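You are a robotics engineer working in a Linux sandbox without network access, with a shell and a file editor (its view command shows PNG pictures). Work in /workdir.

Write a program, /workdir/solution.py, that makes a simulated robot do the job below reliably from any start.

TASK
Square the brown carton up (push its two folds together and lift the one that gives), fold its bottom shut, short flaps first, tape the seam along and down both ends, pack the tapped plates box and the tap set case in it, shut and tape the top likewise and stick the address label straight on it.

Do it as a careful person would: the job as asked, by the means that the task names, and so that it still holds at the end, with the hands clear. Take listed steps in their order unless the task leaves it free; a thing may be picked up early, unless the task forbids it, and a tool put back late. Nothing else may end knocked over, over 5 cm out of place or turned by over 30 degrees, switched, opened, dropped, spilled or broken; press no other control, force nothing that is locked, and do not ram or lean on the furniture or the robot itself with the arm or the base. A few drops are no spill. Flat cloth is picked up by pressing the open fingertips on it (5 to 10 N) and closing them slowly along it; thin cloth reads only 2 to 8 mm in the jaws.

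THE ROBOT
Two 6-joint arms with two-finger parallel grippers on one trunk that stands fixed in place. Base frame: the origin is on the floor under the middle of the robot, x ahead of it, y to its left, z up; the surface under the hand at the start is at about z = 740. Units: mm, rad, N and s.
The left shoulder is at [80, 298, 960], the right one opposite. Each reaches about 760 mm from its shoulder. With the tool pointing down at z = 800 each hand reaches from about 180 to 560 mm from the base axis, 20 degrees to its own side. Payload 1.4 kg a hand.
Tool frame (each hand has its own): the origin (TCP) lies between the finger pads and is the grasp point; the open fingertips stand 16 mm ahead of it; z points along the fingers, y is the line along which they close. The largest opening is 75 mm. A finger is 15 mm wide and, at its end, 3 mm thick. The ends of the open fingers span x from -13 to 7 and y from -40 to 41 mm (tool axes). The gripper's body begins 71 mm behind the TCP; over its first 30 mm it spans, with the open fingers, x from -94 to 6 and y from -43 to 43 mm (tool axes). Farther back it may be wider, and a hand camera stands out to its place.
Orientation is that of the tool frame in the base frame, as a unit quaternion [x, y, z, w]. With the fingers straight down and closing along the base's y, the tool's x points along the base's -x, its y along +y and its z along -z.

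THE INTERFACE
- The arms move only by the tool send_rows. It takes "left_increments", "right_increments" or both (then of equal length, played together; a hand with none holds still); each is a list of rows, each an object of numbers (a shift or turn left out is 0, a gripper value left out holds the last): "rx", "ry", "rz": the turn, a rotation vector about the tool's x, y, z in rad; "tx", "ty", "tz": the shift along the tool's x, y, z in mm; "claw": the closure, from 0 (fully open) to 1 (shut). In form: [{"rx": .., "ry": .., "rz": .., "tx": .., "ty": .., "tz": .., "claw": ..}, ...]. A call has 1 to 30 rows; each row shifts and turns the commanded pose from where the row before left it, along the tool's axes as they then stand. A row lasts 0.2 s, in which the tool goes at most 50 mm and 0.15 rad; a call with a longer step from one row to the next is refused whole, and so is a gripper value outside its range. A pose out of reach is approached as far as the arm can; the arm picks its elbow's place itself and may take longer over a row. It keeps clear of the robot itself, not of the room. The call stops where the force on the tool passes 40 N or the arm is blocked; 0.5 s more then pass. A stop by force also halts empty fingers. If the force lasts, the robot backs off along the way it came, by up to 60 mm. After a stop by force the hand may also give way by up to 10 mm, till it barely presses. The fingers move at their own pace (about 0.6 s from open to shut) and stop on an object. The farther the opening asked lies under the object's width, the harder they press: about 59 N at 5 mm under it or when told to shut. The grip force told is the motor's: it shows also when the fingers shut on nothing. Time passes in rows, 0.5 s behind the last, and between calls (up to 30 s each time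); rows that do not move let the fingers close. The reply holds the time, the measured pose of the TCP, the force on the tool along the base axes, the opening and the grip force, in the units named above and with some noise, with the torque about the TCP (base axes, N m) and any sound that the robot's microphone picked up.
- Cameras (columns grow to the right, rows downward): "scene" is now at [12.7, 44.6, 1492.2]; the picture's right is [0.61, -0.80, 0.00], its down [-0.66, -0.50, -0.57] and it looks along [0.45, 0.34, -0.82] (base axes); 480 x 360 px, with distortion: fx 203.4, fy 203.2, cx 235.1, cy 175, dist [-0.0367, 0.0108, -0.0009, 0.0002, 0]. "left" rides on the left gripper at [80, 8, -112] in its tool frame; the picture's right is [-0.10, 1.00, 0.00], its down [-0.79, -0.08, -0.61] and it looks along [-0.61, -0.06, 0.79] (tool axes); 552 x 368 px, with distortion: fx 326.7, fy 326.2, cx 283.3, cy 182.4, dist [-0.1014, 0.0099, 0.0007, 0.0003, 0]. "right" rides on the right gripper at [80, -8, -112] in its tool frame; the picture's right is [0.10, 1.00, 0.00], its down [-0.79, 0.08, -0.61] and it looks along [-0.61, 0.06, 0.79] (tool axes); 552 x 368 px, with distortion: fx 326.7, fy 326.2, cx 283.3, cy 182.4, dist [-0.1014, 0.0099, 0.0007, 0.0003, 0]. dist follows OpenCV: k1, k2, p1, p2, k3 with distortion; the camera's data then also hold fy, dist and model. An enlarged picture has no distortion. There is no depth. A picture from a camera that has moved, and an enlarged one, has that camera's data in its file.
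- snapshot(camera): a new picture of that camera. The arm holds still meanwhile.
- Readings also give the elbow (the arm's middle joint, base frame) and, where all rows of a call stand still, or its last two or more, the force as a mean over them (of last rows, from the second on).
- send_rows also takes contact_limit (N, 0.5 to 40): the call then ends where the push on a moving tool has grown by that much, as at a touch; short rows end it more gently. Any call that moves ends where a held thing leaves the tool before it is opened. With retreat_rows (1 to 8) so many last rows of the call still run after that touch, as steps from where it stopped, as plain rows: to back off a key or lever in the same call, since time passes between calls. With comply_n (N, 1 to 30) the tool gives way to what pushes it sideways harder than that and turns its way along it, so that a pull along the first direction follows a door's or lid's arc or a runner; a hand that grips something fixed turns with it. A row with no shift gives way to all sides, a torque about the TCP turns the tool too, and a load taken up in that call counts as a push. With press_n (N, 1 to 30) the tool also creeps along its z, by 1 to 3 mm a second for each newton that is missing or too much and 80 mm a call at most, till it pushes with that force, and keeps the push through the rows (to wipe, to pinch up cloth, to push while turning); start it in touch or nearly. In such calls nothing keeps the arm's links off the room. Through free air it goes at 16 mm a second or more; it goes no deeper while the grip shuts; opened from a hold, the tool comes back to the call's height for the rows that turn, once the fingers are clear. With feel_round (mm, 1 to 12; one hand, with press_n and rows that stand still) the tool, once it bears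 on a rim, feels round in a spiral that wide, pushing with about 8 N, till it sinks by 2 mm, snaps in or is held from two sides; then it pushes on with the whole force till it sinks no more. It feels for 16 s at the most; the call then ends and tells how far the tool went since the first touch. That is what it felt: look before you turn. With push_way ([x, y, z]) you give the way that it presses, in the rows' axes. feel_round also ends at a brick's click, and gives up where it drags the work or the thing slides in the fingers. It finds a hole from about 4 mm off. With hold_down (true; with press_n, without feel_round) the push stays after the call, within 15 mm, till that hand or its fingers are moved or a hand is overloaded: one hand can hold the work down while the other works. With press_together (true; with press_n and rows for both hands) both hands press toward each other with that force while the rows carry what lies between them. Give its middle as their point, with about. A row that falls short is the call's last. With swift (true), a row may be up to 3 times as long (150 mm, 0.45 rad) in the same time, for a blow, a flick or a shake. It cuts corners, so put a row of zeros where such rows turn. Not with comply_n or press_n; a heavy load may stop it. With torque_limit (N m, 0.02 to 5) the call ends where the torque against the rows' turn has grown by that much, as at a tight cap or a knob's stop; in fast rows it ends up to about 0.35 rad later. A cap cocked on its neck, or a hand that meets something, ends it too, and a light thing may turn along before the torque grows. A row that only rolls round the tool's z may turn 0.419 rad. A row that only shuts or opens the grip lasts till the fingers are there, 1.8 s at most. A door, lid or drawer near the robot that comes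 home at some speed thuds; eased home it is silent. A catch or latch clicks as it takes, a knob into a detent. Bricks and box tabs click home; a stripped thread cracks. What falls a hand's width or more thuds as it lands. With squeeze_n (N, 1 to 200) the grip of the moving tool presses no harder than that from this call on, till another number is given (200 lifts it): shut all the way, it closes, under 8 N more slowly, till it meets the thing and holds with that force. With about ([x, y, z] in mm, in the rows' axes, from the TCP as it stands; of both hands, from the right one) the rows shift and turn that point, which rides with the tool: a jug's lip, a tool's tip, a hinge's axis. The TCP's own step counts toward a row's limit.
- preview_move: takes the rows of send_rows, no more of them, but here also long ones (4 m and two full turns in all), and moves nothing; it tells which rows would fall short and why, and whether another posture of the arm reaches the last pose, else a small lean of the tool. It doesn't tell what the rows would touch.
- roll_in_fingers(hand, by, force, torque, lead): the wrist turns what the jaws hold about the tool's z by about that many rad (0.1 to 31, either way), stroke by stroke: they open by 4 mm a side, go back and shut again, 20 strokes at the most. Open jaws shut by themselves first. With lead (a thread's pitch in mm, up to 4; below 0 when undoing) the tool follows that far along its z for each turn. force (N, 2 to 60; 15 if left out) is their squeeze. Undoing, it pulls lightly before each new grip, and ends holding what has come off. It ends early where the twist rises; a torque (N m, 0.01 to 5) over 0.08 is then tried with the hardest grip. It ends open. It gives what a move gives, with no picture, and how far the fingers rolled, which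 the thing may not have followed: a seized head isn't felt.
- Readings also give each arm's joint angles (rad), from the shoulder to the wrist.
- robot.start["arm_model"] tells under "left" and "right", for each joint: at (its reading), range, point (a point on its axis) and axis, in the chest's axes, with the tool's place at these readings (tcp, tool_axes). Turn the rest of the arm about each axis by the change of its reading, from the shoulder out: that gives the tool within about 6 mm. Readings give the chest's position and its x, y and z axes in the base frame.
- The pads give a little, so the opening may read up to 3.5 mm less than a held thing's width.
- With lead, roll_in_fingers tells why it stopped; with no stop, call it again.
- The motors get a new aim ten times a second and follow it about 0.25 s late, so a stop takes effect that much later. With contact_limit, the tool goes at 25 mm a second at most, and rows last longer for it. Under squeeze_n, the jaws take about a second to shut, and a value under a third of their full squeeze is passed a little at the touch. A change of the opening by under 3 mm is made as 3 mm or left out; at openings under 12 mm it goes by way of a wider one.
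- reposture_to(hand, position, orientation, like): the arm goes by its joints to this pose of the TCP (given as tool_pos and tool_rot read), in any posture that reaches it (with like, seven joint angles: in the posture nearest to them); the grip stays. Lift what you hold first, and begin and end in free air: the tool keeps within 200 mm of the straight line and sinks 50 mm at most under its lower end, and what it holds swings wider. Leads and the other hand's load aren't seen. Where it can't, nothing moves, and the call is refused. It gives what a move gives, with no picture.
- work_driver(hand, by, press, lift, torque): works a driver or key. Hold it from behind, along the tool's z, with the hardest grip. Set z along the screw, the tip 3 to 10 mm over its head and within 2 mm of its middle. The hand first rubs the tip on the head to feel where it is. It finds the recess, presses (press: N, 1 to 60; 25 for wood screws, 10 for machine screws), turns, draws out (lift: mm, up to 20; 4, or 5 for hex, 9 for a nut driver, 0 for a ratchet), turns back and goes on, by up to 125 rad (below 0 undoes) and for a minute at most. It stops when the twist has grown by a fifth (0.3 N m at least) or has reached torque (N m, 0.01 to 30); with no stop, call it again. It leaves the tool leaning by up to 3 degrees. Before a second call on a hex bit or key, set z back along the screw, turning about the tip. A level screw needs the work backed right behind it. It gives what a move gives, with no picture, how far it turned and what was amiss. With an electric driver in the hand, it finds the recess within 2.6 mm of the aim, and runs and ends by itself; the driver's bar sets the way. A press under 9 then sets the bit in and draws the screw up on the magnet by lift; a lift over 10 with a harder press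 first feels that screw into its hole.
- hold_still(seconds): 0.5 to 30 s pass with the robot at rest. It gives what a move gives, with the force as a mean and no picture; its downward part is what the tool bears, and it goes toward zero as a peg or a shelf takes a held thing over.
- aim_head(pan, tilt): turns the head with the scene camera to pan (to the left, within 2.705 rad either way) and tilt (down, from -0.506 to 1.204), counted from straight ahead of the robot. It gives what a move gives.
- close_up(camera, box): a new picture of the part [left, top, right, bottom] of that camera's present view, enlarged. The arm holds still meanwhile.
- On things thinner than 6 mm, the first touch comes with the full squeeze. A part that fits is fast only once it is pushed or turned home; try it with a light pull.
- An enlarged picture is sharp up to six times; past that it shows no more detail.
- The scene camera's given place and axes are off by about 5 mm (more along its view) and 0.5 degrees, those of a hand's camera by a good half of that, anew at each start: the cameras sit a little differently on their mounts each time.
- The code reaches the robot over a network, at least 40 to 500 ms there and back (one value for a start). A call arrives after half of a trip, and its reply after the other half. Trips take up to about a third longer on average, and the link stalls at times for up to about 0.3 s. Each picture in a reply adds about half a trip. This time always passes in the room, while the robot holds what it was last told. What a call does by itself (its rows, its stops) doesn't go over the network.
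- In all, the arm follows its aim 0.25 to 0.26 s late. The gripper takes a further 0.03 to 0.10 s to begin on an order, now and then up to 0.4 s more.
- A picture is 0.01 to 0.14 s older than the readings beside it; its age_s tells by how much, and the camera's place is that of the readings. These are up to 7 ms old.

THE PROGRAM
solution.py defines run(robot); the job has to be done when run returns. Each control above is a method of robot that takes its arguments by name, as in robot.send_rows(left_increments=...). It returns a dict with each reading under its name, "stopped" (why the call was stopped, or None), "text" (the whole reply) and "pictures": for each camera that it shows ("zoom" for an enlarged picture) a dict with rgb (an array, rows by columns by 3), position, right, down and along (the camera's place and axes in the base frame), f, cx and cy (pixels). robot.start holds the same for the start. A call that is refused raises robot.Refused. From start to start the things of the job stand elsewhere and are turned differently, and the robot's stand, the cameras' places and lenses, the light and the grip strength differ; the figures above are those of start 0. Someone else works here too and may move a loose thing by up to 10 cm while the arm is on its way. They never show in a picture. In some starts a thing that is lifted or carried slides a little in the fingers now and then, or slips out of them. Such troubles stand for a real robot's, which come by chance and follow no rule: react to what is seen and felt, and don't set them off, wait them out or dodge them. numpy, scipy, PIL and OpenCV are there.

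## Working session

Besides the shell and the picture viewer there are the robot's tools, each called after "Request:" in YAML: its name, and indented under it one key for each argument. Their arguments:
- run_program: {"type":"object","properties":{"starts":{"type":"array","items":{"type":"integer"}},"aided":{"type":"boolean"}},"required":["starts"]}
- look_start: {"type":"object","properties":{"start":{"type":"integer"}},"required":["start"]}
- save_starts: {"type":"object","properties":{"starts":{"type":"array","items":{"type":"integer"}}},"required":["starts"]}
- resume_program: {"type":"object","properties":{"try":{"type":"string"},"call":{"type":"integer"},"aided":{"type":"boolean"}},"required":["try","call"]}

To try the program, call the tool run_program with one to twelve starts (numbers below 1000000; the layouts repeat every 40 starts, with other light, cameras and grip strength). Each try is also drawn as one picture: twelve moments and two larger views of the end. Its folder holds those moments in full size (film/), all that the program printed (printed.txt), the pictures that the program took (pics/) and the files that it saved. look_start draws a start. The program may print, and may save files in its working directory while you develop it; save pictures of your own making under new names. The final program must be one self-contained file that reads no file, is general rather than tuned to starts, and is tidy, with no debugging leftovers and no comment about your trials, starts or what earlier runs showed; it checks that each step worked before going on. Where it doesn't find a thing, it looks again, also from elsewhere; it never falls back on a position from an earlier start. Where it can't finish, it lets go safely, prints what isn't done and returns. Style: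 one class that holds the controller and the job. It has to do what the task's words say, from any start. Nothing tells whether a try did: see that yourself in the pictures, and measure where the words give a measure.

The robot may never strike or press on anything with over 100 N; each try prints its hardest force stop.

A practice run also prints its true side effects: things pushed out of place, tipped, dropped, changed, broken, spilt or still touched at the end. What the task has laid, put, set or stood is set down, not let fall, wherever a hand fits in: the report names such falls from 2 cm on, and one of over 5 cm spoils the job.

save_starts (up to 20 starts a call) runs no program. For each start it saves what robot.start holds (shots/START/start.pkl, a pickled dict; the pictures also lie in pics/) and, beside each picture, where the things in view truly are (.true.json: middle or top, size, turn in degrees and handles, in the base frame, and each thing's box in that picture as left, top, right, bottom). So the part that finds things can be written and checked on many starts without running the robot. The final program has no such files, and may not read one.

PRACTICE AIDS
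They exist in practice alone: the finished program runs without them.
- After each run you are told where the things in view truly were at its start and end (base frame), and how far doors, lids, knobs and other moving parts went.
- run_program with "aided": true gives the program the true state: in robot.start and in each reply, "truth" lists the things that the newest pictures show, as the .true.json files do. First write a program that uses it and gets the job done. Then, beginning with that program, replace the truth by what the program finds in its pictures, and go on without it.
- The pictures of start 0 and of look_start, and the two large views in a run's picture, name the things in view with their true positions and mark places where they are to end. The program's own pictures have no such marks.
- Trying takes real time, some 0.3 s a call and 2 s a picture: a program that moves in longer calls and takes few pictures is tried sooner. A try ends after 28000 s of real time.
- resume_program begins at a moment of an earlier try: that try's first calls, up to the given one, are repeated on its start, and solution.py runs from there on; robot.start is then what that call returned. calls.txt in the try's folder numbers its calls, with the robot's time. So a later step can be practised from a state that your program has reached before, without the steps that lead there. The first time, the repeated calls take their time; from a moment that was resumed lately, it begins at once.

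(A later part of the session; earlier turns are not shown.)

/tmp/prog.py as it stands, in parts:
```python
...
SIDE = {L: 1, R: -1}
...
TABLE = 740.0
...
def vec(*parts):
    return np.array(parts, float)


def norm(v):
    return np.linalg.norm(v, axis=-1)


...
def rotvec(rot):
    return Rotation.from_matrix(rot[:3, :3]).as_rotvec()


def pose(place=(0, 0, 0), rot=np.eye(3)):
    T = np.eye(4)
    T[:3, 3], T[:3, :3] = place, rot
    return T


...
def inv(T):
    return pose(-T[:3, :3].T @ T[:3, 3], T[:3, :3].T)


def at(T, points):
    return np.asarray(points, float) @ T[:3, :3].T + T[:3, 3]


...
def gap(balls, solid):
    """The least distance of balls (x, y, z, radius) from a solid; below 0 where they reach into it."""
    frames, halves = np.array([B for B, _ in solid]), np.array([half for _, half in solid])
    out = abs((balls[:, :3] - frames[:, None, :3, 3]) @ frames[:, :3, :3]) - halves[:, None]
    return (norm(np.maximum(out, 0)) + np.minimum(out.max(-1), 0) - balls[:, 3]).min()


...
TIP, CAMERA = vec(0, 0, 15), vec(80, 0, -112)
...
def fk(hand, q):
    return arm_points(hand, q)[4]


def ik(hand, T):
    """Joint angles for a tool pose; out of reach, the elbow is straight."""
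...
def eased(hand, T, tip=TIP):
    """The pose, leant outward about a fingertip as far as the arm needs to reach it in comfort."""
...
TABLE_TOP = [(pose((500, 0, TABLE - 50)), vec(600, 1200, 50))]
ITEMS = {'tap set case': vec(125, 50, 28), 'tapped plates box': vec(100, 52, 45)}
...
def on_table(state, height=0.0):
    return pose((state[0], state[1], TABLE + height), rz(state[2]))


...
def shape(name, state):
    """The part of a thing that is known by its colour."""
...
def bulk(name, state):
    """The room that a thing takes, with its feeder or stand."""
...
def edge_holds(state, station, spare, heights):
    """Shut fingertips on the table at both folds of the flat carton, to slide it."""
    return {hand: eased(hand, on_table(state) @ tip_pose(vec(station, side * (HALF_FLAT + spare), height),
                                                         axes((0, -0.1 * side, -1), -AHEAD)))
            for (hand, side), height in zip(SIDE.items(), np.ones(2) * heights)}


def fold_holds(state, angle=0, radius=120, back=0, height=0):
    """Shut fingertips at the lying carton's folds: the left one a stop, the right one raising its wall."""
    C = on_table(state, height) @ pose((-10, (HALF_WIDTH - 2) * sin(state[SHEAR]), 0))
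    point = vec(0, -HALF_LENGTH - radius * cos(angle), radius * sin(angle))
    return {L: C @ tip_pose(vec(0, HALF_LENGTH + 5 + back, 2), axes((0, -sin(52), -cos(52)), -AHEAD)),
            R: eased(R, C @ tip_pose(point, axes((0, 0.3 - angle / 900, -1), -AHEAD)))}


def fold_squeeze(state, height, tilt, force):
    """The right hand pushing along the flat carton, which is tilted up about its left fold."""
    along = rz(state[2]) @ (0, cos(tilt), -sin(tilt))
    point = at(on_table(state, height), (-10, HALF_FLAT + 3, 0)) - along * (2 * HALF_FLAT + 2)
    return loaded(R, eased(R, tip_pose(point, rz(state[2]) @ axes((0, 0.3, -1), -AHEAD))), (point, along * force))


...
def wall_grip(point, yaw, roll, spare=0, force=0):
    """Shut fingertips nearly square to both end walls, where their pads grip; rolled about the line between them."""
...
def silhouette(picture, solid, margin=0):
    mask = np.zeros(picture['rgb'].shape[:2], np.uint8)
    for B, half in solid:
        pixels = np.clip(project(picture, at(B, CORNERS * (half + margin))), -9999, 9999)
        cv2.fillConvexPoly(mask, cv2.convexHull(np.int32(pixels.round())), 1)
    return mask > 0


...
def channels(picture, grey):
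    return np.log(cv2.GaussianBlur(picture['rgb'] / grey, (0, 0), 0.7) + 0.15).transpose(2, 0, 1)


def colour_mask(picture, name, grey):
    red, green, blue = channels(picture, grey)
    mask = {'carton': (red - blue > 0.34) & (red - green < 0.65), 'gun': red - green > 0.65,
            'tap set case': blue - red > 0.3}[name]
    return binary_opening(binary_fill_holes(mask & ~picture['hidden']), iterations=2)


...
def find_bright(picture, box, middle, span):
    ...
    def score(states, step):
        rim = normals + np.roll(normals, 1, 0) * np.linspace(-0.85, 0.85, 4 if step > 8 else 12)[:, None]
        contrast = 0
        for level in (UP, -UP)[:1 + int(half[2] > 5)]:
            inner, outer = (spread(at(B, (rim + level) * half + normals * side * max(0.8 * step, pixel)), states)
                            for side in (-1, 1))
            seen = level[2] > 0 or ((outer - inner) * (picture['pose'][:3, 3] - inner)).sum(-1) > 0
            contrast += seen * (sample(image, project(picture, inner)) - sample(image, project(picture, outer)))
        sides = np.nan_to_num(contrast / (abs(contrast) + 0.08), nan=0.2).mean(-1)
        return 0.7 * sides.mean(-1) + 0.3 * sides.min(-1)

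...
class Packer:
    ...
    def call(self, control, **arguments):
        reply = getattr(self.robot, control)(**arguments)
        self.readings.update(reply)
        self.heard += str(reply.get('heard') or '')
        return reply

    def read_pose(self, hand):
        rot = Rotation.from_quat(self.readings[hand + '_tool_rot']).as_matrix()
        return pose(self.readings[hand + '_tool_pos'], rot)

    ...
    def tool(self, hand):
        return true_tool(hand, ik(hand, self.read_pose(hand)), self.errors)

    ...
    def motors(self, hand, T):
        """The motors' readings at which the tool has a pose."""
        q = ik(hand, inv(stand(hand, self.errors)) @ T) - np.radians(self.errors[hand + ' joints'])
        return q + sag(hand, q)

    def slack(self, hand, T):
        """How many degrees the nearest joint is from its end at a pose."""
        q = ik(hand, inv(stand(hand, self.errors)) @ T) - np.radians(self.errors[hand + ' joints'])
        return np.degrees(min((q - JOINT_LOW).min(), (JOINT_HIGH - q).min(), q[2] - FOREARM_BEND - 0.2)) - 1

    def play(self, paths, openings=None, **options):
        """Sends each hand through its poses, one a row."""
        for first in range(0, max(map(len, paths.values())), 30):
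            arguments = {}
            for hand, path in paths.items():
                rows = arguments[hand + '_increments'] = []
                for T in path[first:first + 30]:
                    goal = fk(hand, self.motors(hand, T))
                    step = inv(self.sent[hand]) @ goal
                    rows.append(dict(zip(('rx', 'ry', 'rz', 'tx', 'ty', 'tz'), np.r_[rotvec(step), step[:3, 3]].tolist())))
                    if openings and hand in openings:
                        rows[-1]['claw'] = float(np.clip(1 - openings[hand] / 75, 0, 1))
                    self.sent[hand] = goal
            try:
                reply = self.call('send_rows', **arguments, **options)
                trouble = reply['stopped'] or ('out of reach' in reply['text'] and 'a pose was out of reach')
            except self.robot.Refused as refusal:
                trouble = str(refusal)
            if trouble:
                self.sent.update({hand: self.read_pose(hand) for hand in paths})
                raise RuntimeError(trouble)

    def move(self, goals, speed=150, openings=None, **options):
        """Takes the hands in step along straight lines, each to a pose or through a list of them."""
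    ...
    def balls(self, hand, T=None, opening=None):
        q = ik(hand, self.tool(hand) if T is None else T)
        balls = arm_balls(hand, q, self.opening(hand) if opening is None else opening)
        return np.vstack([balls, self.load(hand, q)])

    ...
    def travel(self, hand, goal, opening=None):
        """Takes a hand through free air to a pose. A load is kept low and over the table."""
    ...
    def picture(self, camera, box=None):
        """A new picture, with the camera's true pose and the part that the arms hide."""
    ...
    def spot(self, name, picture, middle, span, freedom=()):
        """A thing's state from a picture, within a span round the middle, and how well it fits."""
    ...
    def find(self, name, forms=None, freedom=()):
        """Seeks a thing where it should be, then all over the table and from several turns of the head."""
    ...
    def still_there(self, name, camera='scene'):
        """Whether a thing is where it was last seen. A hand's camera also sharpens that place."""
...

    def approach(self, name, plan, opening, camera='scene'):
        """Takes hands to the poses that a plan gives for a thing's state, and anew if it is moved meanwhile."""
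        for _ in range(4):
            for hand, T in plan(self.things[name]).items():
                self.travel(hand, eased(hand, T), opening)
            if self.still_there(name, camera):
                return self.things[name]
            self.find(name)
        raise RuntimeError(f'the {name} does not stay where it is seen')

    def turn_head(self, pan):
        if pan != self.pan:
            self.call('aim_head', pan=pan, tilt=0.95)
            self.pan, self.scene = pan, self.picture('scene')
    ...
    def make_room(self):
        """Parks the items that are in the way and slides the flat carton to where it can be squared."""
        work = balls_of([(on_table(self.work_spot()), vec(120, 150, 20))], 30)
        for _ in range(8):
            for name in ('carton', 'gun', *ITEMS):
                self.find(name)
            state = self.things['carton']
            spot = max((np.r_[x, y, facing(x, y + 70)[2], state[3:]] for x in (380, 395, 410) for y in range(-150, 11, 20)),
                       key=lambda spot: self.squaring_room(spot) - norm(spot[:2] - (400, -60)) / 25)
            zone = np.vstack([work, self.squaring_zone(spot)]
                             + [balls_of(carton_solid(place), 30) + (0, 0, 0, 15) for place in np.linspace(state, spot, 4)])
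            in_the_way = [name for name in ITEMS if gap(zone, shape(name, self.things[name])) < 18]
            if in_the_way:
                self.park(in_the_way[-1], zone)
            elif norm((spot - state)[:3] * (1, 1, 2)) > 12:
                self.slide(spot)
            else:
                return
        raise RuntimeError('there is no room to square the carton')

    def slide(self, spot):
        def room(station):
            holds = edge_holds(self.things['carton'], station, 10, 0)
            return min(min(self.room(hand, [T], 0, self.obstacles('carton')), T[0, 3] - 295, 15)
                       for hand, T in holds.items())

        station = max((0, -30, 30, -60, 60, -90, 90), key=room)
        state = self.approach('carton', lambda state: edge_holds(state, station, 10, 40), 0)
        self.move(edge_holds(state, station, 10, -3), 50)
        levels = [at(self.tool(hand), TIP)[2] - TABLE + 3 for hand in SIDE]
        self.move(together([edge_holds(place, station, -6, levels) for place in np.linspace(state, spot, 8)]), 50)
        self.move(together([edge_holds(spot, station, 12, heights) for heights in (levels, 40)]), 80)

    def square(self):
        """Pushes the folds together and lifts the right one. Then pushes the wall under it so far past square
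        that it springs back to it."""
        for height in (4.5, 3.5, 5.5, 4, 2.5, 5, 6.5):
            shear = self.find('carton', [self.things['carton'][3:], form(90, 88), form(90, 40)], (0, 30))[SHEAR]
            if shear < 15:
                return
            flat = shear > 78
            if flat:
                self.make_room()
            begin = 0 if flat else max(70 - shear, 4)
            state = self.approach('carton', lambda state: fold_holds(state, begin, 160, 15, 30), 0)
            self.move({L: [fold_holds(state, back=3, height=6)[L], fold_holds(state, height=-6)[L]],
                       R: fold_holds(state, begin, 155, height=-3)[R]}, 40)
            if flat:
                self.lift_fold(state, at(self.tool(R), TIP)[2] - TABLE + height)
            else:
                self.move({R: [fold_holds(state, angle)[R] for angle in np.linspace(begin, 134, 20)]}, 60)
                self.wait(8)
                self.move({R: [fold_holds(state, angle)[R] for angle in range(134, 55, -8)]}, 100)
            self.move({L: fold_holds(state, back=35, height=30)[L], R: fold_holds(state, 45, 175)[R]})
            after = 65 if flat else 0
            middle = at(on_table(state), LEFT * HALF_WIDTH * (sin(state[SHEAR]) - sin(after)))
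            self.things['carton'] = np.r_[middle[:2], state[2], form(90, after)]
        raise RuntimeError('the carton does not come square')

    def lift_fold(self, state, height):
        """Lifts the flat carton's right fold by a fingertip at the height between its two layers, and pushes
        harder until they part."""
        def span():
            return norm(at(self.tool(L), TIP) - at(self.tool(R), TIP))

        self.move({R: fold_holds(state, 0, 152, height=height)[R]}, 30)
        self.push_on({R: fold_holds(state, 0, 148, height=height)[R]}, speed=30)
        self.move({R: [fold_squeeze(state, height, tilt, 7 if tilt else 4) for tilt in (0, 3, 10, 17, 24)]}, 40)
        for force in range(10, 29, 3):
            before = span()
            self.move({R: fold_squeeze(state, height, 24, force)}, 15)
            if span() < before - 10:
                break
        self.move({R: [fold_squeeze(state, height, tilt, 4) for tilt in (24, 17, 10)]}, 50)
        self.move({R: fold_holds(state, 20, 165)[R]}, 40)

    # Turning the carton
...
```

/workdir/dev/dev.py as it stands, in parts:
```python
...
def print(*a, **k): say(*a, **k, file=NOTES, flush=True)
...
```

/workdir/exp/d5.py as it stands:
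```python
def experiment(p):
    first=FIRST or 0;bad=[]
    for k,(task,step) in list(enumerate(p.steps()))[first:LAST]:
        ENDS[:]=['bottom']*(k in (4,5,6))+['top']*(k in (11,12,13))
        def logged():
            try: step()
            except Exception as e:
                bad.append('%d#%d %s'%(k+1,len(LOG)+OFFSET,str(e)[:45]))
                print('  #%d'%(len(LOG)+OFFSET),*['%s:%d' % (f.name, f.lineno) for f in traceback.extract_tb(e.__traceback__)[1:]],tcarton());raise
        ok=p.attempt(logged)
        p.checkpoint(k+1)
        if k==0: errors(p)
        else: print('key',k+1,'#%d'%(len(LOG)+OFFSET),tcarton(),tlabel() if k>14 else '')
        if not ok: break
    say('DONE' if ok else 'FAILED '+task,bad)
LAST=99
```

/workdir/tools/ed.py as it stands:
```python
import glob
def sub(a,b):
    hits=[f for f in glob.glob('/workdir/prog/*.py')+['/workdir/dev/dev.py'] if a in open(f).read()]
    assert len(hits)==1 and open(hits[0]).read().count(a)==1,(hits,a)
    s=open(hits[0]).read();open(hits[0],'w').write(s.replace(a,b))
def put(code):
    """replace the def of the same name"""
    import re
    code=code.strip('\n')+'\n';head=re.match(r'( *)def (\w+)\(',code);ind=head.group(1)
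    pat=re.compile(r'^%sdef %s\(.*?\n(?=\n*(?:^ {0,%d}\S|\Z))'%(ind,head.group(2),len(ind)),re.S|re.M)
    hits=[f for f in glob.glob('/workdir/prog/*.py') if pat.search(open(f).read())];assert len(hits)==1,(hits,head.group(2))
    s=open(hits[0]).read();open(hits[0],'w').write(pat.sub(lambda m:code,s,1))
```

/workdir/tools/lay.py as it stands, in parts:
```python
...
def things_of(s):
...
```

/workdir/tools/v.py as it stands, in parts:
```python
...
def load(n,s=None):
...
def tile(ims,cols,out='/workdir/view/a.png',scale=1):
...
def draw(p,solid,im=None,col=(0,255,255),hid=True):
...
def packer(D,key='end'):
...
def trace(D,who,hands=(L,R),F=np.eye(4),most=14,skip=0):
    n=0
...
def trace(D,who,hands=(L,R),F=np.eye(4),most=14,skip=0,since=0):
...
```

```bash
cd /workdir && cat > /tmp/e.py <<'E'
exec(open('tools/ed.py').read())
sub('''        self.move({R: [fold_squeeze(state, height, tilt, 4) for tilt in (24, 17, 10)]}, 50)
        self.move({R: fold_holds(state, 20, 165)[R]}, 40)
''','''        way = (68, 139), (78, 138), (88, 138), (74, 140), (60, 141), (45, 145), (35, 165)
        self.move({R: [fold_holds(state, *polar, height=height)[R] for polar in way]}, 40)
''')
sub("for tilt in (0, 3, 10, 17, 24)]","for tilt in (0, 3, 10, 16, 22)]")
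sub("fold_squeeze(state, height, 24, force)","fold_squeeze(state, height, 22, force)")
E
python3 /tmp/e.py; cat > /tmp/a.py <<'E'
exec(open('/workdir/tools/v.py').read())
D=load(75,6);P=[q for q in D['pics'] if q['n'] in (6,7)]
tile([P[0],P[1],draw(P[1],shape('leaflet',P[1]['spots'][0][1]))],3,scale=.9)
print(open('runs/075_start6/notes.txt').read()[:600])
E
python3 /tmp/a.py; grep -A1 "#492" runs/075_start3/notes.txt | cut -c1-200
```

```text
  #20 calibrate:1121 survey:1085 find:1050 [407.5 -69.  746.5] yaw -26 tilt 0 wall []  STALE
Trouble: the leaflet is not to be seen
label [1.3 1.8 0.5] gun [2.9 4.8 0.6] carton [1.8 1.1 0.2] tap se [ 1.1  0.7 -0.4] tapped [ 1.5  1.4 -0.2] 
  #467 square:1263 make_room:1236 [390.5   0.  746.5] yaw 10 tilt 0 wall [2.0] 
Trouble: there is no room to square the carton
  #729 square:1263 make_room:1236 [390.    5.  746.5] yaw 10 tilt 0 wall [2.0] 
Trouble: there is no room to square the carton
  #880 square:1263 make_room:1236 [388.5   5.  746.5] yaw 9 tilt 0 wall [2.0] 
Trouble: there is no room t
  #492 ['square', 'sweep', 'move'] stopped in row 7 (right hand): the force on the tool passed its limit at 42 N (the readings are from after the []
  #492 square:1269 sweep:1255 move:878 play:866 [ 376.  -137.   746.5] yaw -14 tilt 0 wall [2.0] 
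Trouble: stopped in row 7 (right hand): the force on the tool passed its limit at 42 N (the readings are from after the stop); the commanded pose is now the measured one
```

View /workdir/view/a.png

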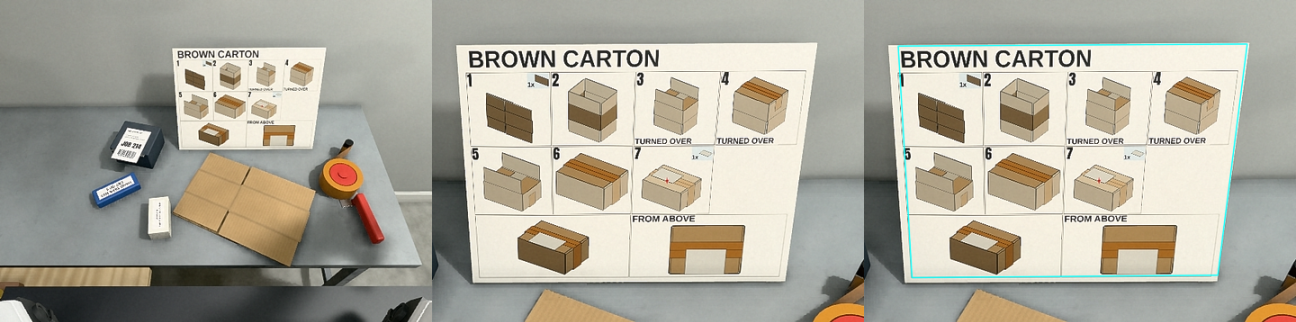

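```bash
cd /workdir && cat > /tmp/e.py <<'E'
exec(open('tools/ed.py').read())
sub("""        contrast = 0
""","""        contrast, band = 0, max(0.8 * step, pixel, half.max() / 35)
""")
sub("""normals * side * max(0.8 * step, pixel)), states)
                            for side in (-1, 1))""","normals * side * band), states) for side in (-1, 1))")
E
python3 /tmp/e.py; cat > /tmp/a.py <<'E'
exec(open('/workdir/tools/v.py').read())
for s in (2,3,5,6):
    D=load(75,s);p=packer(D,1);o={}
    for q in D['pics'][:110]:
        for name,st,fit,mid,span,fr in q.get('spots',[]):
            if span[0]<30 and len(o.get(name,[]))<3:
                if name in('leaflet','label','tapped plates box'): p.things=q['things'];f=p.spot(name,q,mid,span,fr)[1]
                else: f=fit
                o.setdefault(name,[]).append('%.2f'%f)
    print(s,{k[:5]:' '.join(v) for k,v in o.items()})
D=load(75,6)
for q in [q for q in D['pics'] if 330<q['n']<467 and q.get('spots') and q['spots'][0][0]=='carton' and 'find' in D['log'][q['n']-1]['who']][-6:]: print(q['n'],q['spots'][0][1][:5],round(q['spots'][0][2],2))
trace(D,'slide',since=450,most=6)
E
python3 /tmp/a.py
```

```text
2 {'leafl': '1.11 1.11 1.12', 'label': '1.20 1.20 1.20', 'gun': '0.96 0.97 0.96', 'carto': '0.99 0.99 0.99', 'tap s': '0.98 0.98 0.98', 'tappe': '1.14 1.15 1.13'}
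3 {'leafl': '1.11 1.11 1.11', 'label': '1.19 1.19 1.19', 'gun': '0.93 0.94 0.94', 'carto': '0.99 0.99 1.00', 'tap s': '0.96 0.96 0.96', 'tappe': '1.13 1.13 1.13'}
5 {'leafl': '1.13 1.13 1.13', 'label': '1.20 1.20 1.20', 'gun': '0.85 0.85 0.93', 'carto': '0.94 0.94 0.99', 'tap s': '0.95 0.96 0.96', 'tappe': '1.13 1.13 1.15'}
6 {'leafl': '0.85 0.85 0.81', 'label': '1.16 1.16 1.18', 'gun': '0.96 0.96 0.86', 'carto': '1.00 1.00 0.99', 'tap s': '0.97 0.97 0.96', 'tappe': '1.11 1.11 1.10'}
362 [393.9   2.   10.1  90.   87.9] 0.99
380 [393.2   2.1  10.2  90.   87.9] 0.99
398 [392.8   3.2  10.1  90.   87.9] 0.99
416 [392.1   6.1  10.2  90.   87.9] 0.99
434 [392.1   5.6  10.2  90.   87.9] 0.99
452 [392.6   2.1  10.1  90.   87.9] 0.99
462 travel l[365 185 776] d[-4 -4 4] F[0 0 0] o0 r[265 -486 993] d[-4 -2 0] F[0 0 0] o0 w[2.0]
463 travel l[364 185 776] d[-4 -4 4] F[0 0 0] o0 r[426 -174 777] d[-1 -3 3] F[-1 -1 0] o0 w[2.0]
465 move l[364 183 740] d[-3 -2 -3] F[0 2 17] o0 r[424 -176 739] d[1 -1 -2] F[0 0 14] o0 [390.5   0.  746.5] y10.0 t0 w[2.]
466 move l[365 175 740] d[1 -21 2] F[-1 7 10] o0 r[424 -174 741] d[0 0 2] F[0 1 2] o0 [390.5   0.  746.5] y10.0 t0 w[2.]
467 move l[368 175 776] d[-6 -4 4] F[0 0 -1] o0 r[428 -189 775] d[-1 -2 5] F[2 0 0] o0 [390.5   0.  746.5] y10.0 t0 w[2.]
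487 travel l[368 184 778] d[-8 -3 2] F[0 0 0] o0 r[266 -486 994] d[-4 -2 -1] F[0 0 0] o8 w[2.0]
```

```bash
cd /workdir && cat > /tmp/e.py <<'E'
exec(open('tools/ed.py').read())
sub("levels = [at(self.tool(hand), TIP)[2] - TABLE + 3 for hand in SIDE]\n","levels = [self.table_level(hand) + 3 for hand in SIDE]\n        self.move(edge_holds(state, station, 8, levels), 50)\n")
sub("at(self.tool(R), TIP)[2] - TABLE + height)","self.table_level(R) + height)")
sub("(4.5, 3.5, 5.5, 4, 2.5, 5, 6.5)","(3, 2, 4, 2.5, 1, 3.5, 5)")
sub("""    def slide(self, spot):
""",'''    def table_level(self, hand):
        """How high the readings put the table under a fingertip that presses on it. The links give a little."""
        return at(self.tool(hand), TIP)[2] - TABLE + 0.2 * self.readings[hand + '_wrist_force'][2]

    def slide(self, spot):
''')
sub("""        for _ in range(8):
            for name in ('carton', 'gun', *ITEMS):""","""        for leeway in range(12, 52, 5):
            for name in ('carton', 'gun', *ITEMS):""")
sub("* (1, 1, 2)) > 12:","* (1, 1, 2)) > leeway:")
E
python3 /tmp/e.py; echo "Mock.table_level=lambda *a:0" >> tools/mock.py; ./build exp/d5.py
```

```text
(no output)
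```

Request:
run_program:
  starts: [2,3,6,7]
  aided: true

```text
start 2: the program ran to its end; ended at 1171 s after 576 calls; force stops 0; side effects: none; picture: runs/077_start2/film.png
truly, at the start (base frame, mm): brown carton middle [378.0, -17.0, 742.0], turned -93.0 degrees; tapped plates box middle [326.0, 169.0, 762.0], turned -92.0 degrees; brown carton inside top [339.0, -15.0, 813.0], turned -93.0 degrees; tap set case middle [424.0, 304.0, 754.0], turned -127.0 degrees; address label middle [584.0, 254.0, 815.0], turned -79.0 degrees; brown carton front bottom flap middle [297.0, -13.0, 742.0], turned to 0.0 degrees (shut 90.0, open 0.0); brown carton left bottom flap middle [302.0, 17.0, 748.0], turned to 0.0 degrees (shut 90.0, open 0.0); brown carton back bottom flap middle [289.0, -153.0, 751.0], turned to 0.0 degrees (shut 90.0, open 0.0); brown carton left wall middle [380.0, 13.0, 748.0], turned to 2.0 degrees (shut 90.0, open 0.0); brown carton back wall middle [371.0, -157.0, 751.0], turned to 178.0 degrees (shut 90.0, open 0.0); brown carton left top flap middle [457.0, 9.0, 748.0], turned to 0.0 degrees (shut 90.0, open 0.0); brown carton front top flap middle [459.0, -22.0, 742.0], turned to 0.0 degrees (shut 90.0, open 0.0); brown carton back top flap middle [452.0, -161.0, 751.0], turned to 0.0 degrees (shut 90.0, open 0.0); label feeder middle [610.0, 259.0, 777.0], turned -79.0 degrees; leaflet middle [688.0, -75.0, 873.0], turned -90.0 degrees; red tape gun middle [451.0, -382.0, 769.0], turned 12.0 degrees
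truly, at the end (base frame, mm): brown carton middle [453.0, 27.0, 787.0], turned -35.0 degrees; tapped plates box middle [380.0, -44.0, 769.0], turned -34.0 degrees; address label middle [430.0, -9.0, 835.0], turned -124.0 degrees
truly, parts that move: brown carton front bottom flap turns from 90 (shut) to 0 (open) degrees: 0 at the start, 0 to 90.3 on the way, 90 at the end; brown carton left bottom flap turns from 90 (shut) to 0 (open) degrees: 0 at the start, -1.3 to 99.7 on the way, 89.7 at the end; brown carton back bottom flap turns from 90 (shut) to 0 (open) degrees: 0 at the start, 0 to 90.4 on the way, 90 at the end; brown carton left wall turns from 90 (shut) to 0 (open) degrees: 2 at the start, 2 to 135 on the way, 87.2 at the end; brown carton back wall turns from 90 (shut) to 0 (open) degrees: 178 at the start, 45 to 178 on the way, 92.8 at the end; brown carton left top flap turns from 90 (shut) to 0 (open) degrees: 0 at the start, -0.3 to 98.3 on the way, 90 at the end; brown carton front top flap turns from 90 (shut) to 0 (open) degrees: 0 at the start, -0.9 to 90.4 on the way, 90.3 at the end; brown carton back top flap turns from 90 (shut) to 0 (open) degrees: 0 at the start, -1.1 to 90.5 on the way, 90.2 at the end
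DONE []

start 3: the program ran to its end; ended at 1928 s after 763 calls; force stops 0; side effects: none; picture: runs/077_start3/film.png
truly, at the start (base frame, mm): brown carton middle [389.0, -120.0, 742.0], turned -83.0 degrees; tapped plates box middle [368.0, 230.0, 762.0], turned 86.0 degrees; brown carton inside top [349.0, -125.0, 813.0], turned -83.0 degrees; tap set case middle [467.0, 98.0, 754.0], turned -8.0 degrees; address label middle [495.0, 268.0, 815.0], turned -94.0 degrees; knurled thumb nut middle [213.0, 508.0, 773.0], turned 0.0 degrees; thick washer middle [213.0, 451.0, 774.0], turned 0.0 degrees; brown carton left bottom flap middle [308.0, -100.0, 748.0], turned to 0.0 degrees (shut 90.0, open 0.0); brown carton front bottom flap middle [308.0, -130.0, 742.0], turned to 0.0 degrees (shut 90.0, open 0.0); jig parts board middle [183.0, 565.0, 759.0], turned 0.0 degrees; brown carton left wall middle [385.0, -90.0, 748.0], turned to 2.0 degrees (shut 90.0, open 0.0); brown carton left top flap middle [462.0, -81.0, 748.0], turned to 0.0 degrees (shut 90.0, open 0.0); brown carton back bottom flap middle [325.0, -269.0, 751.0], turned to 0.0 degrees (shut 90.0, open 0.0); brown carton front top flap middle [469.0, -110.0, 742.0], turned to 0.0 degrees (shut 90.0, open 0.0); brown carton back wall middle [406.0, -259.0, 751.0], turned to 178.0 degrees (shut 90.0, open 0.0); brown carton back top flap middle [486.0, -249.0, 751.0], turned to 0.0 degrees (shut 90.0, open 0.0)
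truly, at the end (base frame, mm): brown carton middle [370.0, 9.0, 856.0], turned -85.0 degrees; tapped plates box middle [368.0, 230.0, 762.0], turned 86.0 degrees; brown carton inside top [441.0, 16.0, 896.0], turned -85.0 degrees; tap set case middle [356.0, 420.0, 754.0], turned 0.0 degrees; address label middle [495.0, 268.0, 815.0], turned -94.0 degrees
truly, parts that move: brown carton left bottom flap turns from 90 (shut) to 0 (open) degrees: 0 at the start, -1.2 to 100 on the way, 89.6 at the end; brown carton front bottom flap turns from 90 (shut) to 0 (open) degrees: 0 at the start, 0 to 90.4 on the way, 89.5 at the end; brown carton left wall turns from 90 (shut) to 0 (open) degrees: 2 at the start, 2 to 135 on the way, 87.9 at the end; brown carton left top flap turns from 90 (shut) to 0 (open) degrees: 0 at the start, 0 to 2.7 on the way, 1.1 at the end; brown carton back bottom flap turns from 90 (shut) to 0 (open) degrees: 0 at the start, 0 to 90.4 on the way, 89.7 at the end; brown carton front top flap turns from 90 (shut) to 0 (open) degrees: 0 at the start, -0.7 to 7.8 on the way, 0.5 at the end; brown carton back wall turns from 90 (shut) to 0 (open) degrees: 178 at the start, 45 to 178 on the way, 92.1 at the end; brown carton back top flap turns from 90 (shut) to 0 (open) degrees: 0 at the start, -1.8 to 7 on the way, 0.6 at the end
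FAILED turn the carton upright ['7#321 stopped in row 5 (right hand): the held thing', '8#500 the carton does not turn over', '8#626 the carton does not turn over', '8#752 the carton does not turn over']

start 6: the program ran to its end; ended at 1303 s after 629 calls; force stops 0; side effects: none; picture: runs/077_start6/film.png
truly, at the start (base frame, mm): brown carton middle [438.0, -6.0, 742.0], turned -116.0 degrees; tapped plates box middle [354.0, 160.0, 762.0], turned 7.0 degrees; brown carton inside top [402.0, 11.0, 813.0], turned -116.0 degrees; tap set case middle [444.0, 295.0, 754.0], turned 121.0 degrees; address label middle [560.0, 257.0, 815.0], turned -104.0 degrees; brown carton back bottom flap middle [303.0, -97.0, 751.0], turned to 0.0 degrees (shut 90.0, open 0.0); thick washer middle [163.0, 501.0, 774.0], turned 0.0 degrees; knurled thumb nut middle [163.0, 558.0, 773.0], turned 0.0 degrees; brown carton front bottom flap middle [364.0, 29.0, 742.0], turned to 0.0 degrees (shut 90.0, open 0.0); brown carton back wall middle [377.0, -132.0, 751.0], turned to 178.0 degrees (shut 90.0, open 0.0); brown carton left bottom flap middle [381.0, 55.0, 748.0], turned to 0.0 degrees (shut 90.0, open 0.0); drill bush middle [163.0, 615.0, 759.0], turned 0.0 degrees; jig parts board middle [133.0, 615.0, 759.0], turned 0.0 degrees; brown carton left wall middle [451.0, 21.0, 748.0], turned to 2.0 degrees (shut 90.0, open 0.0); brown carton back top flap middle [450.0, -168.0, 751.0], turned to 0.0 degrees (shut 90.0, open 0.0); brown carton front top flap middle [511.0, -42.0, 742.0], turned to 0.0 degrees (shut 90.0, open 0.0)
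truly, at the end (base frame, mm): brown carton middle [443.0, 23.0, 787.0], turned -34.0 degrees; tapped plates box middle [370.0, -46.0, 769.0], turned -33.0 degrees; address label middle [421.0, -17.0, 835.0], turned -123.0 degrees
truly, parts that move: brown carton back bottom flap turns from 90 (shut) to 0 (open) degrees: 0 at the start, 0 to 90.4 on the way, 90 at the end; brown carton front bottom flap turns from 90 (shut) to 0 (open) degrees: 0 at the start, 0 to 90.4 on the way, 90 at the end; brown carton back wall turns from 90 (shut) to 0 (open) degrees: 178 at the start, 45 to 178 on the way, 92.5 at the end; brown carton left bottom flap turns from 90 (shut) to 0 (open) degrees: 0 at the start, -1.3 to 101.3 on the way, 89.7 at the end; brown carton left wall turns from 90 (shut) to 0 (open) degrees: 2 at the start, 2 to 135 on the way, 87.5 at the end; brown carton back top flap turns from 90 (shut) to 0 (open) degrees: 0 at the start, -3 to 90.4 on the way, 90.3 at the end; brown carton front top flap turns from 90 (shut) to 0 (open) degrees: 0 at the start, -1.7 to 90.3 on the way, 90.3 at the end; brown carton left top flap turns from 90 (shut) to 0 (open) degrees: 0 at the start, -0.5 to 98.1 on the way, 89.9 at the end
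DONE []

start 7: the program ran to its end; ended at 353 s after 236 calls; force stops 0; side effects: none; picture: runs/077_start7/film.png
truly, at the start (base frame, mm): brown carton middle [401.0, -75.0, 742.0], turned -66.0 degrees; tapped plates box middle [383.0, 286.0, 762.0], turned -43.0 degrees; brown carton inside top [365.0, -91.0, 813.0], turned -66.0 degrees; tap set case middle [412.0, 140.0, 754.0], turned 93.0 degrees; address label middle [622.0, 166.0, 815.0], turned -92.0 degrees; brown carton left bottom flap middle [318.0, -79.0, 748.0], turned to 0.0 degrees (shut 90.0, open 0.0); brown carton front bottom flap middle [327.0, -108.0, 742.0], turned to 0.0 degrees (shut 90.0, open 0.0); brown carton left wall middle [389.0, -47.0, 748.0], turned to 2.0 degrees (shut 90.0, open 0.0); brown carton left top flap middle [459.0, -15.0, 748.0], turned to 0.0 degrees (shut 90.0, open 0.0); brown carton back bottom flap middle [384.0, -236.0, 751.0], turned to 0.0 degrees (shut 90.0, open 0.0); brown carton front top flap middle [475.0, -41.0, 742.0], turned to 0.0 degrees (shut 90.0, open 0.0); brown carton back wall middle [458.0, -202.0, 751.0], turned to 178.0 degrees (shut 90.0, open 0.0); thick washer middle [213.0, 451.0, 774.0], turned 0.0 degrees; brown carton back top flap middle [533.0, -169.0, 751.0], turned to 0.0 degrees (shut 90.0, open 0.0); label feeder middle [648.0, 165.0, 777.0], turned -92.0 degrees; jig parts board middle [183.0, 565.0, 759.0], turned 0.0 degrees
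truly, at the end (base frame, mm): brown carton middle [401.0, -75.0, 742.0], turned -66.0 degrees; tapped plates box middle [367.0, 342.0, 762.0], turned 1.0 degrees; brown carton inside top [365.0, -91.0, 813.0], turned -66.0 degrees; tap set case middle [412.0, 140.0, 754.0], turned 93.0 degrees; address label middle [622.0, 166.0, 815.0], turned -92.0 degrees
truly, parts that move: brown carton left bottom flap turns from 90 (shut) to 0 (open) degrees: 0 at the start, 0 to 0 on the way, 0 at the end; brown carton front bottom flap turns from 90 (shut) to 0 (open) degrees: 0 at the start, 0 to 0 on the way, 0 at the end; brown carton left wall turns from 90 (shut) to 0 (open) degrees: 2 at the start, 2 to 2 on the way, 2 at the end; brown carton left top flap turns from 90 (shut) to 0 (open) degrees: 0 at the start, 0 to 0 on the way, 0 at the end; brown carton back bottom flap turns from 90 (shut) to 0 (open) degrees: 0 at the start, 0 to 0 on the way, 0 at the end; brown carton front top flap turns from 90 (shut) to 0 (open) degrees: 0 at the start, 0 to 0 on the way, 0 at the end; brown carton back wall turns from 90 (shut) to 0 (open) degrees: 178 at the start, 178 to 178 on the way, 178 at the end; brown carton back top flap turns from 90 (shut) to 0 (open) degrees: 0 at the start, 0 to 0 on the way, 0 at the end
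FAILED square the carton ['2#170 the tap set case does not stay where it is se', '2#197 the tap set case does not stay where it is se', '2#225 the tap set case does not stay where it is se']
```

```bash
cd /workdir; grep -h "there?" runs/077_start7/notes.txt | head -3; cat > /tmp/a.py <<'E'
exec(open('/workdir/tools/v.py').read())
D=load(77,7);P=[q for q in D['pics'] if q['camera']=='left' and q.get('spots') and q['spots'][0][0][:4]=='tap ']
q=P[0];a=draw(q,shape('tap set case',q['spots'][0][1]))
D=load(77,3);n=D['saved'][7][0]
n=[i+1 for i,l in enumerate(D['log']) if i>n and l['who'][-2:]==['tip_over','move']][0]
q=[q for q in D['pics'] if q['n']<n][-1];st=q['things']['carton'];print(st[:5])
trace(D,'tip_over',F=on_table(st),since=n,most=5)
tile([a,draw(q,shape('carton',st))],2)
D=load(77,2);n=D['saved'][7][0]
n=[i+1 for i,l in enumerate(D['log']) if i>n and l['who'][-2:]==['tip_over','move']][0]
q=[q for q in D['pics'] if q['n']<n][-1];st=q['things']['carton'];print(st[:5])
trace(D,'tip_over',F=on_table(st),since=n,most=4)
E
python3 /tmp/a.py
```

```text
  there? tap se left False [1.9 1.2 0.2] 0.70 pic 77
  there? tap se left False [1.7 1.2 0.2] 0.70 pic 79
  there? tap se left False [1.4 1.5 0.1] 0.69 pic 81
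[404.7  11.8   0.6   0.   -1.6]
393 move l[-39 97 114] d[-16 13 -11] F[-1 5 1] o0 r[-54 -112 108] d[-1 2 1] F[1 -7 0] o0 [405.   6. 856.] y1.0 t90 w[88.4]
394 move l[-35 94 114] d[-22 8 -7] F[1 22 2] o0 r[-54 -110 108] d[-2 7 4] F[-1 -21 2] o0 [407.5   5.  856. ] y0.0 t90 w[88.4]
395 move l[13 96 190] d[-14 5 -10] F[0 7 0] o0 r[3 -110 175] d[-5 8 10] F[-1 -7 -2] o0 [459.5   8.5 921. ] y3.0 t97 w[88.4]
396 move l[17 94 140] d[-18 8 -13] F[0 13 0] o0 r[3 -110 121] d[-5 8 11] F[-1 -12 0] o0 [462.5   7.5 870.5] y2.0 t96 w[88.4]
397 move l[14 125 137] d[-14 15 -14] F[-1 -1 0] o0 r[0 -141 128] d[0 1 1] F[-1 1 1] o0 [450.    5.5 856. ] y3.0 t90 w[88.4]
[395.6  -0.3   1.1   0.   -2.6]
367 move l[-53 111 104] d[-2 -1 -1] F[0 1 1] o0 r[-53 -111 108] d[-2 1 1] F[0 0 0] o0 [401.   2. 856.] y2.0 t90 w[87.3]
368 move l[-55 105 106] d[-2 -3 0] F[0 2 0] o0 r[-55 -104 111] d[-2 2 2] F[1 -2 1] o0 [401.   0. 856.] y2.0 t90 w[87.3]
369 move l[2 106 177] d[-4 -4 2] F[-2 3 -1] o0 r[2 -103 182] d[-3 1 4] F[-1 -3 1] o0 [422.    0.  876.5] y0.0 t168 w[87.3]
370 move l[1 105 125] d[-3 -3 1] F[-1 3 0] o0 r[2 -103 128] d[-3 2 4] F[0 -3 0] o0 [415.5   0.  822.5] y0.0 t176 w[87.3]
```

View /workdir/view/a.png

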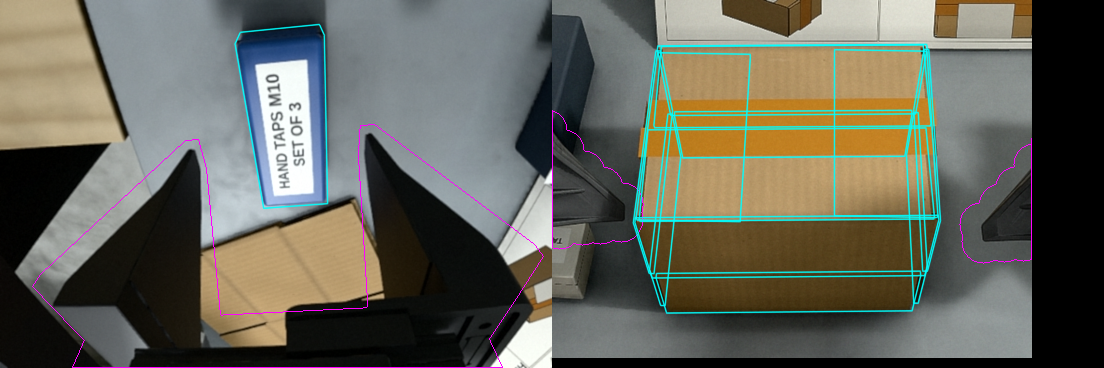

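```bash
cd /workdir && cat > /tmp/a.py <<'E'
exec(open('/workdir/tools/v.py').read())
D=load(77,3);p=packer(D,7)
for h in (72,106):
  for roll in (-40,-33):
    G=wall_grip(at(on_table((405,12,0)),(-55,0,h)),0,roll,35)
    B=p.balls(L,G[L],0);k=np.argmin(B[:,2]-B[:,3]);print(h,roll,'table',gap(B,TABLE_TOP).round(),B[k],'box',gap(B,shape('tapped plates box',p.things['tapped plates box'])).round(),p.slack(L,G[L]).round())
l=D['log'][392];print(np.degrees(l['left_joint angles']),np.degrees(ik(L,l['aim'][L])),[ (k,D['log'][k]['text'].split('\n')[0][:80]) for k in (389,390)])
for k in (388,389,390,391): l=D['log'][k];print(k+1,l['who'][-2:],at(l['tool'][L],TIP),at(l['aim'][L],TIP),l.get('left_wrist_force'))
print(p.things['label'],gap(p.balls(L,l['tool'][L],0),bulk('label',p.things['label'])))
def tc2(picture):
    pixels = picture['rgb'][silhouette(picture, [(pose((520, 50, TABLE)), vec(220, 520, 1))])&~picture['hidden']] + 1.0
    return pixels[np.argsort(pixels[:, 0] / pixels[:, 2])][len(pixels) // 10:len(pixels) // 2].mean(0)
def tc3(picture):
    pixels = picture['rgb'][~picture['hidden']] + 1.0
    pixels=pixels[pixels.mean(1)>50]
    c=np.log(pixels[:,0]/pixels[:,2]);pixels=pixels[abs(c-np.log(g0[0]/g0[2]))<.22]
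    return np.median(pixels,0)
for r,s in ((77,7),(77,2),(77,6),(74,4),(76,5)):
    D=load(r,s);p=packer(D);g0=p.grey;o=[]
    for q in [q for q in D['pics'] if q['camera']!='scene' and q.get('spots') and q['spots'][0][0]!='tapped plates box'][:4]:
        name,st,fit,mid,span,fr=q['spots'][0];p.things=q['things'];p.grey=tc3(q);o.append('%s %.2f>%.2f (%.2f)'%(name[:3],fit,p.spot(name,q,mid,span,fr)[1],np.log(p.grey[0]/p.grey[2]*g0[2]/g0[0])))
    print(s,o)
E
python3 /tmp/a.py
```

```text
72 -40 table 21.0 [272.9 291.9 780.2  19. ] box 9.0 10.0
72 -33 table 30.0 [266.7 289.8 788.6  19. ] box 6.0 10.0
106 -40 table 55.0 [272.9 291.9 814.2  19. ] box 43.0 10.0
106 -33 table 64.0 [266.7 289.8 822.6  19. ] box 40.0 10.0
[  3.8  32.3   0.  128.2  -8.4  11.1 -16.2] [ -1.   32.4 125.5  13.6 -78.9  31.3] [(389, 'time_s: 926.6'), (390, 'time_s: 931.2')]
389 ['picture', 'picture'] [267.5 481.6 977.1] [261.8 488.  993.2] None
390 ['approach', 'travel'] [363.9 134.6 852. ] [348.2 151.2 843. ] [-1.0, -1.4, 0.7]
391 ['approach', 'travel'] [363.4 134.4 851.9] [348.2 151.2 843. ] [-0.5, -0.6, 0.1]
392 ['picture', 'picture'] [363.4 134.4 851.9] [348.2 151.2 843. ] None
[497.2 265.4  -4.1] 47.16270529523126
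7 ['tap 0.70>0.64 (-0.05)', 'tap 0.70>0.62 (-0.06)', 'tap 0.69>0.63 (-0.05)', 'tap 0.69>0.63 (-0.05)']
2 ['tap 0.98>0.98 (-0.05)', 'gun 0.97>0.97 (-0.01)', 'gun 0.97>0.97 (-0.01)', 'tap 0.98>0.98 (-0.04)']
6 ['tap 0.99>0.98 (-0.01)', 'gun 0.97>0.97 (-0.03)', 'gun 0.87>0.88 (0.00)', 'tap 0.98>0.98 (-0.01)']
4 ['tap 0.99>0.99 (-0.00)', 'gun 0.98>0.97 (0.00)', 'gun 0.96>0.96 (0.03)', 'tap 0.98>0.98 (-0.01)']
5 ['tap 0.98>0.98 (-0.07)']
```

```bash
cd /workdir && cat > /tmp/a.py <<'E'
exec(open('/workdir/tools/v.py').read())
for r,s,n,h in ((77,3,321,L),(74,5,193,L),(74,2,188,L)):
    G=load(r,s)['log'];e=lambda l:at(l['aim'][h],TIP)-at(l['tool'][h],TIP)
    free=[(i,e(l)) for i,l in enumerate(G) if 'find' in l['who'] and l['control']=='close_up' and l['tool'][h][1,3]>450]
    print([v for i,v in free if i<n][-1],'at stop',e(G[n-1]),'after',[v for i,v in free if i>n][0],[v for i,v in free if i>n][-1])
G=load(77,3)['log']
for n in range(319,323): print(n,G[n-1]['who'][-3:],G[n-1]['tool'][R][:3,3],G[n-1].get('heard'),G[n-1]['time_s'])
D=load(77,7);p=packer(D);q=[q for q in D['pics'] if q['camera']=='left' and q.get('spots') and q['spots'][0][0][:4]=='tap '][0]
r,g,b=channels(q,p.grey);tile([np.clip((b-r)*300+50,0,255),colour_mask(q,'tap set case',p.grey)],2,scale=.6)
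E
python3 /tmp/a.py; grep -h -o "out of reach[^']*" runs/*/notes.txt runs/*/printed.txt | sort | uniq -c | sort -rn | head -3 | cut -c1-300
```

```text
[-1.9  2.1 -0.6] at stop [-16.3  16.5 -22.6] after [-6.4 12.3 21.2] [-14.3   1.4  19.1]
[1.1 1.4 1.9] at stop [ 0.2 -2.2 -6.1] after [-0.1 -4.6  1.2] [ 2.1 -6.6  2.1]
[3.4 2.2 1.5] at stop [ 1.2 -1.3 -5.8] after [-3.4 -4.3  2. ] [-1.4 -6.3  5.2]
319 ['tape', 'run_tape', 'move'] [ 370.5 -455.   800.8] None 711.9
320 ['run_tape', 'push_on', 'move'] [ 370.5 -455.   800.8] None 713.3
321 ['tape', 'run_tape', 'travel'] [ 422.1 -484.7  849.7] None 716.7
322 ['let_go', 'relax', 'move'] [ 422.1 -484.7  849.7] None 717.9
      7 out of reach
      2 out of reach, approached as far as the arm can: row 3 (row 3: joint 4 at its end (1 is at the shoulder); short by 43.0 mm and 0.0 rad)
      1 out of reach, approached as far as the arm can: row 9 (row 9: joint 6 at its end (1 is at the shoulder); short by 39.0 mm and 0.035 rad)
```

View /workdir/view/a.png

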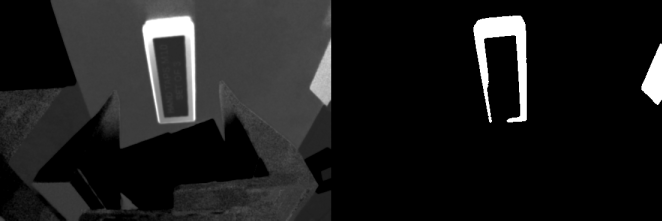

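```bash
cd /workdir; cat > /tmp/e.py <<'E'
exec(open('tools/ed.py').read())
put('''    def play(self, paths, openings=None, **options):
        """Sends each hand through its poses, one a row."""
        for first in range(0, max(map(len, paths.values())), 30):
            arguments, sent = {}, dict(self.sent)
            for hand, path in paths.items():
                rows = arguments[hand + '_increments'] = []
                for T in path[first:first + 30]:
                    goal = fk(hand, self.motors(hand, T))
                    step = inv(sent[hand]) @ goal
                    rows.append(dict(zip(('rx', 'ry', 'rz', 'tx', 'ty', 'tz'), np.r_[rotvec(step), step[:3, 3]].tolist())))
                    if openings and hand in openings:
                        rows[-1]['claw'] = float(np.clip(1 - openings[hand] / 75, 0, 1))
                    sent[hand] = goal
            reply = self.call('send_rows', **arguments, **options)
            self.sent = sent
            if reply['stopped'] or 'out of reach' in reply['text']:
                self.sent.update({hand: self.read_pose(hand) for hand in (SIDE if reply['stopped'] else paths)})
                raise RuntimeError(reply['stopped'] or 'a pose was out of reach')
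''')
put('''    def approach(self, name, plan, opening, camera='scene'):
        """Takes hands to the poses that a plan gives for a thing's state, and anew if it is moved meanwhile.
        Where it cannot be told with the hands there, a second clear look at the same place decides."""
        confirmed = False
        for _ in range(4):
            state = self.things[name]
            for hand, T in plan(state).items():
                self.travel(hand, eased(hand, T), opening)
            if self.still_there(name, camera) or confirmed:
                return self.things[name]
            confirmed = norm((self.find(name) - state)[:3]) < 5
        raise RuntimeError(f'the {name} does not stay where it is seen')
''')
E
python3 /tmp/e.py; cat > /tmp/a.py <<'E'
exec(open('/workdir/tools/v.py').read())
D=load(77,7);p=packer(D);q=[q for q in D['pics'] if q['camera']=='left' and q.get('spots') and q['spots'][0][0][:4]=='tap '][0]
r,g,b=channels(q,p.grey);print([(t,binary_fill_holes(b-r>t)[130,285]) for t in (.2,.24,.27,.3)],(b-r)[195:210,265:325:6].max(0)*100,np.median((b-r)[20:100,150:220]))
E
python3 /tmp/a.py; grep -l "out of reach, appr" runs/*/notes.txt runs/*/printed.txt; grep -h "out of reach" runs/*/notes.txt runs/*/printed.txt | cut -c1-420 | head -3
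```

```text
[(0.2, np.True_), (0.24, np.True_), (0.27, np.True_), (0.3, np.False_)] [54.  29.9 30.5 30.8 33.8 34.  36.9 36.  39.7 38.9] 0.04740177512198333
runs/064_start1/notes.txt
runs/070_start1/notes.txt
runs/003_start19/printed.txt
runs/004_start19/printed.txt
runs/016_start19/printed.txt
runs/017_start19/printed.txt
runs/029_start19/printed.txt
runs/037_start19/printed.txt
runs/048_start0/printed.txt
runs/050_start0/printed.txt
runs/055_start0/printed.txt
runs/060_start3/printed.txt
  #243 ['_run_code', 'experiment', 'travel']  ['right hand out of reach, approached as far as the arm can: row 9 (row 9: joint 6 at its end (1 is at the shoulder); short by 39.0 mm and 0.035 rad)']
  #375 ['experiment', 'taped', 'travel']  ['right hand out of reach, approached as far as the arm can: row 21 (row 21: joint 4 at its end (1 is at the shoulder); short by 29.0 mm and 0.07 rad)', 'heard: thud, thud']
left hand out of reach, approached as far as the arm can: row 3 (row 3: joint 4 at its end (1 is at the shoulder); short by 43.0 mm and 0.0 rad)
```

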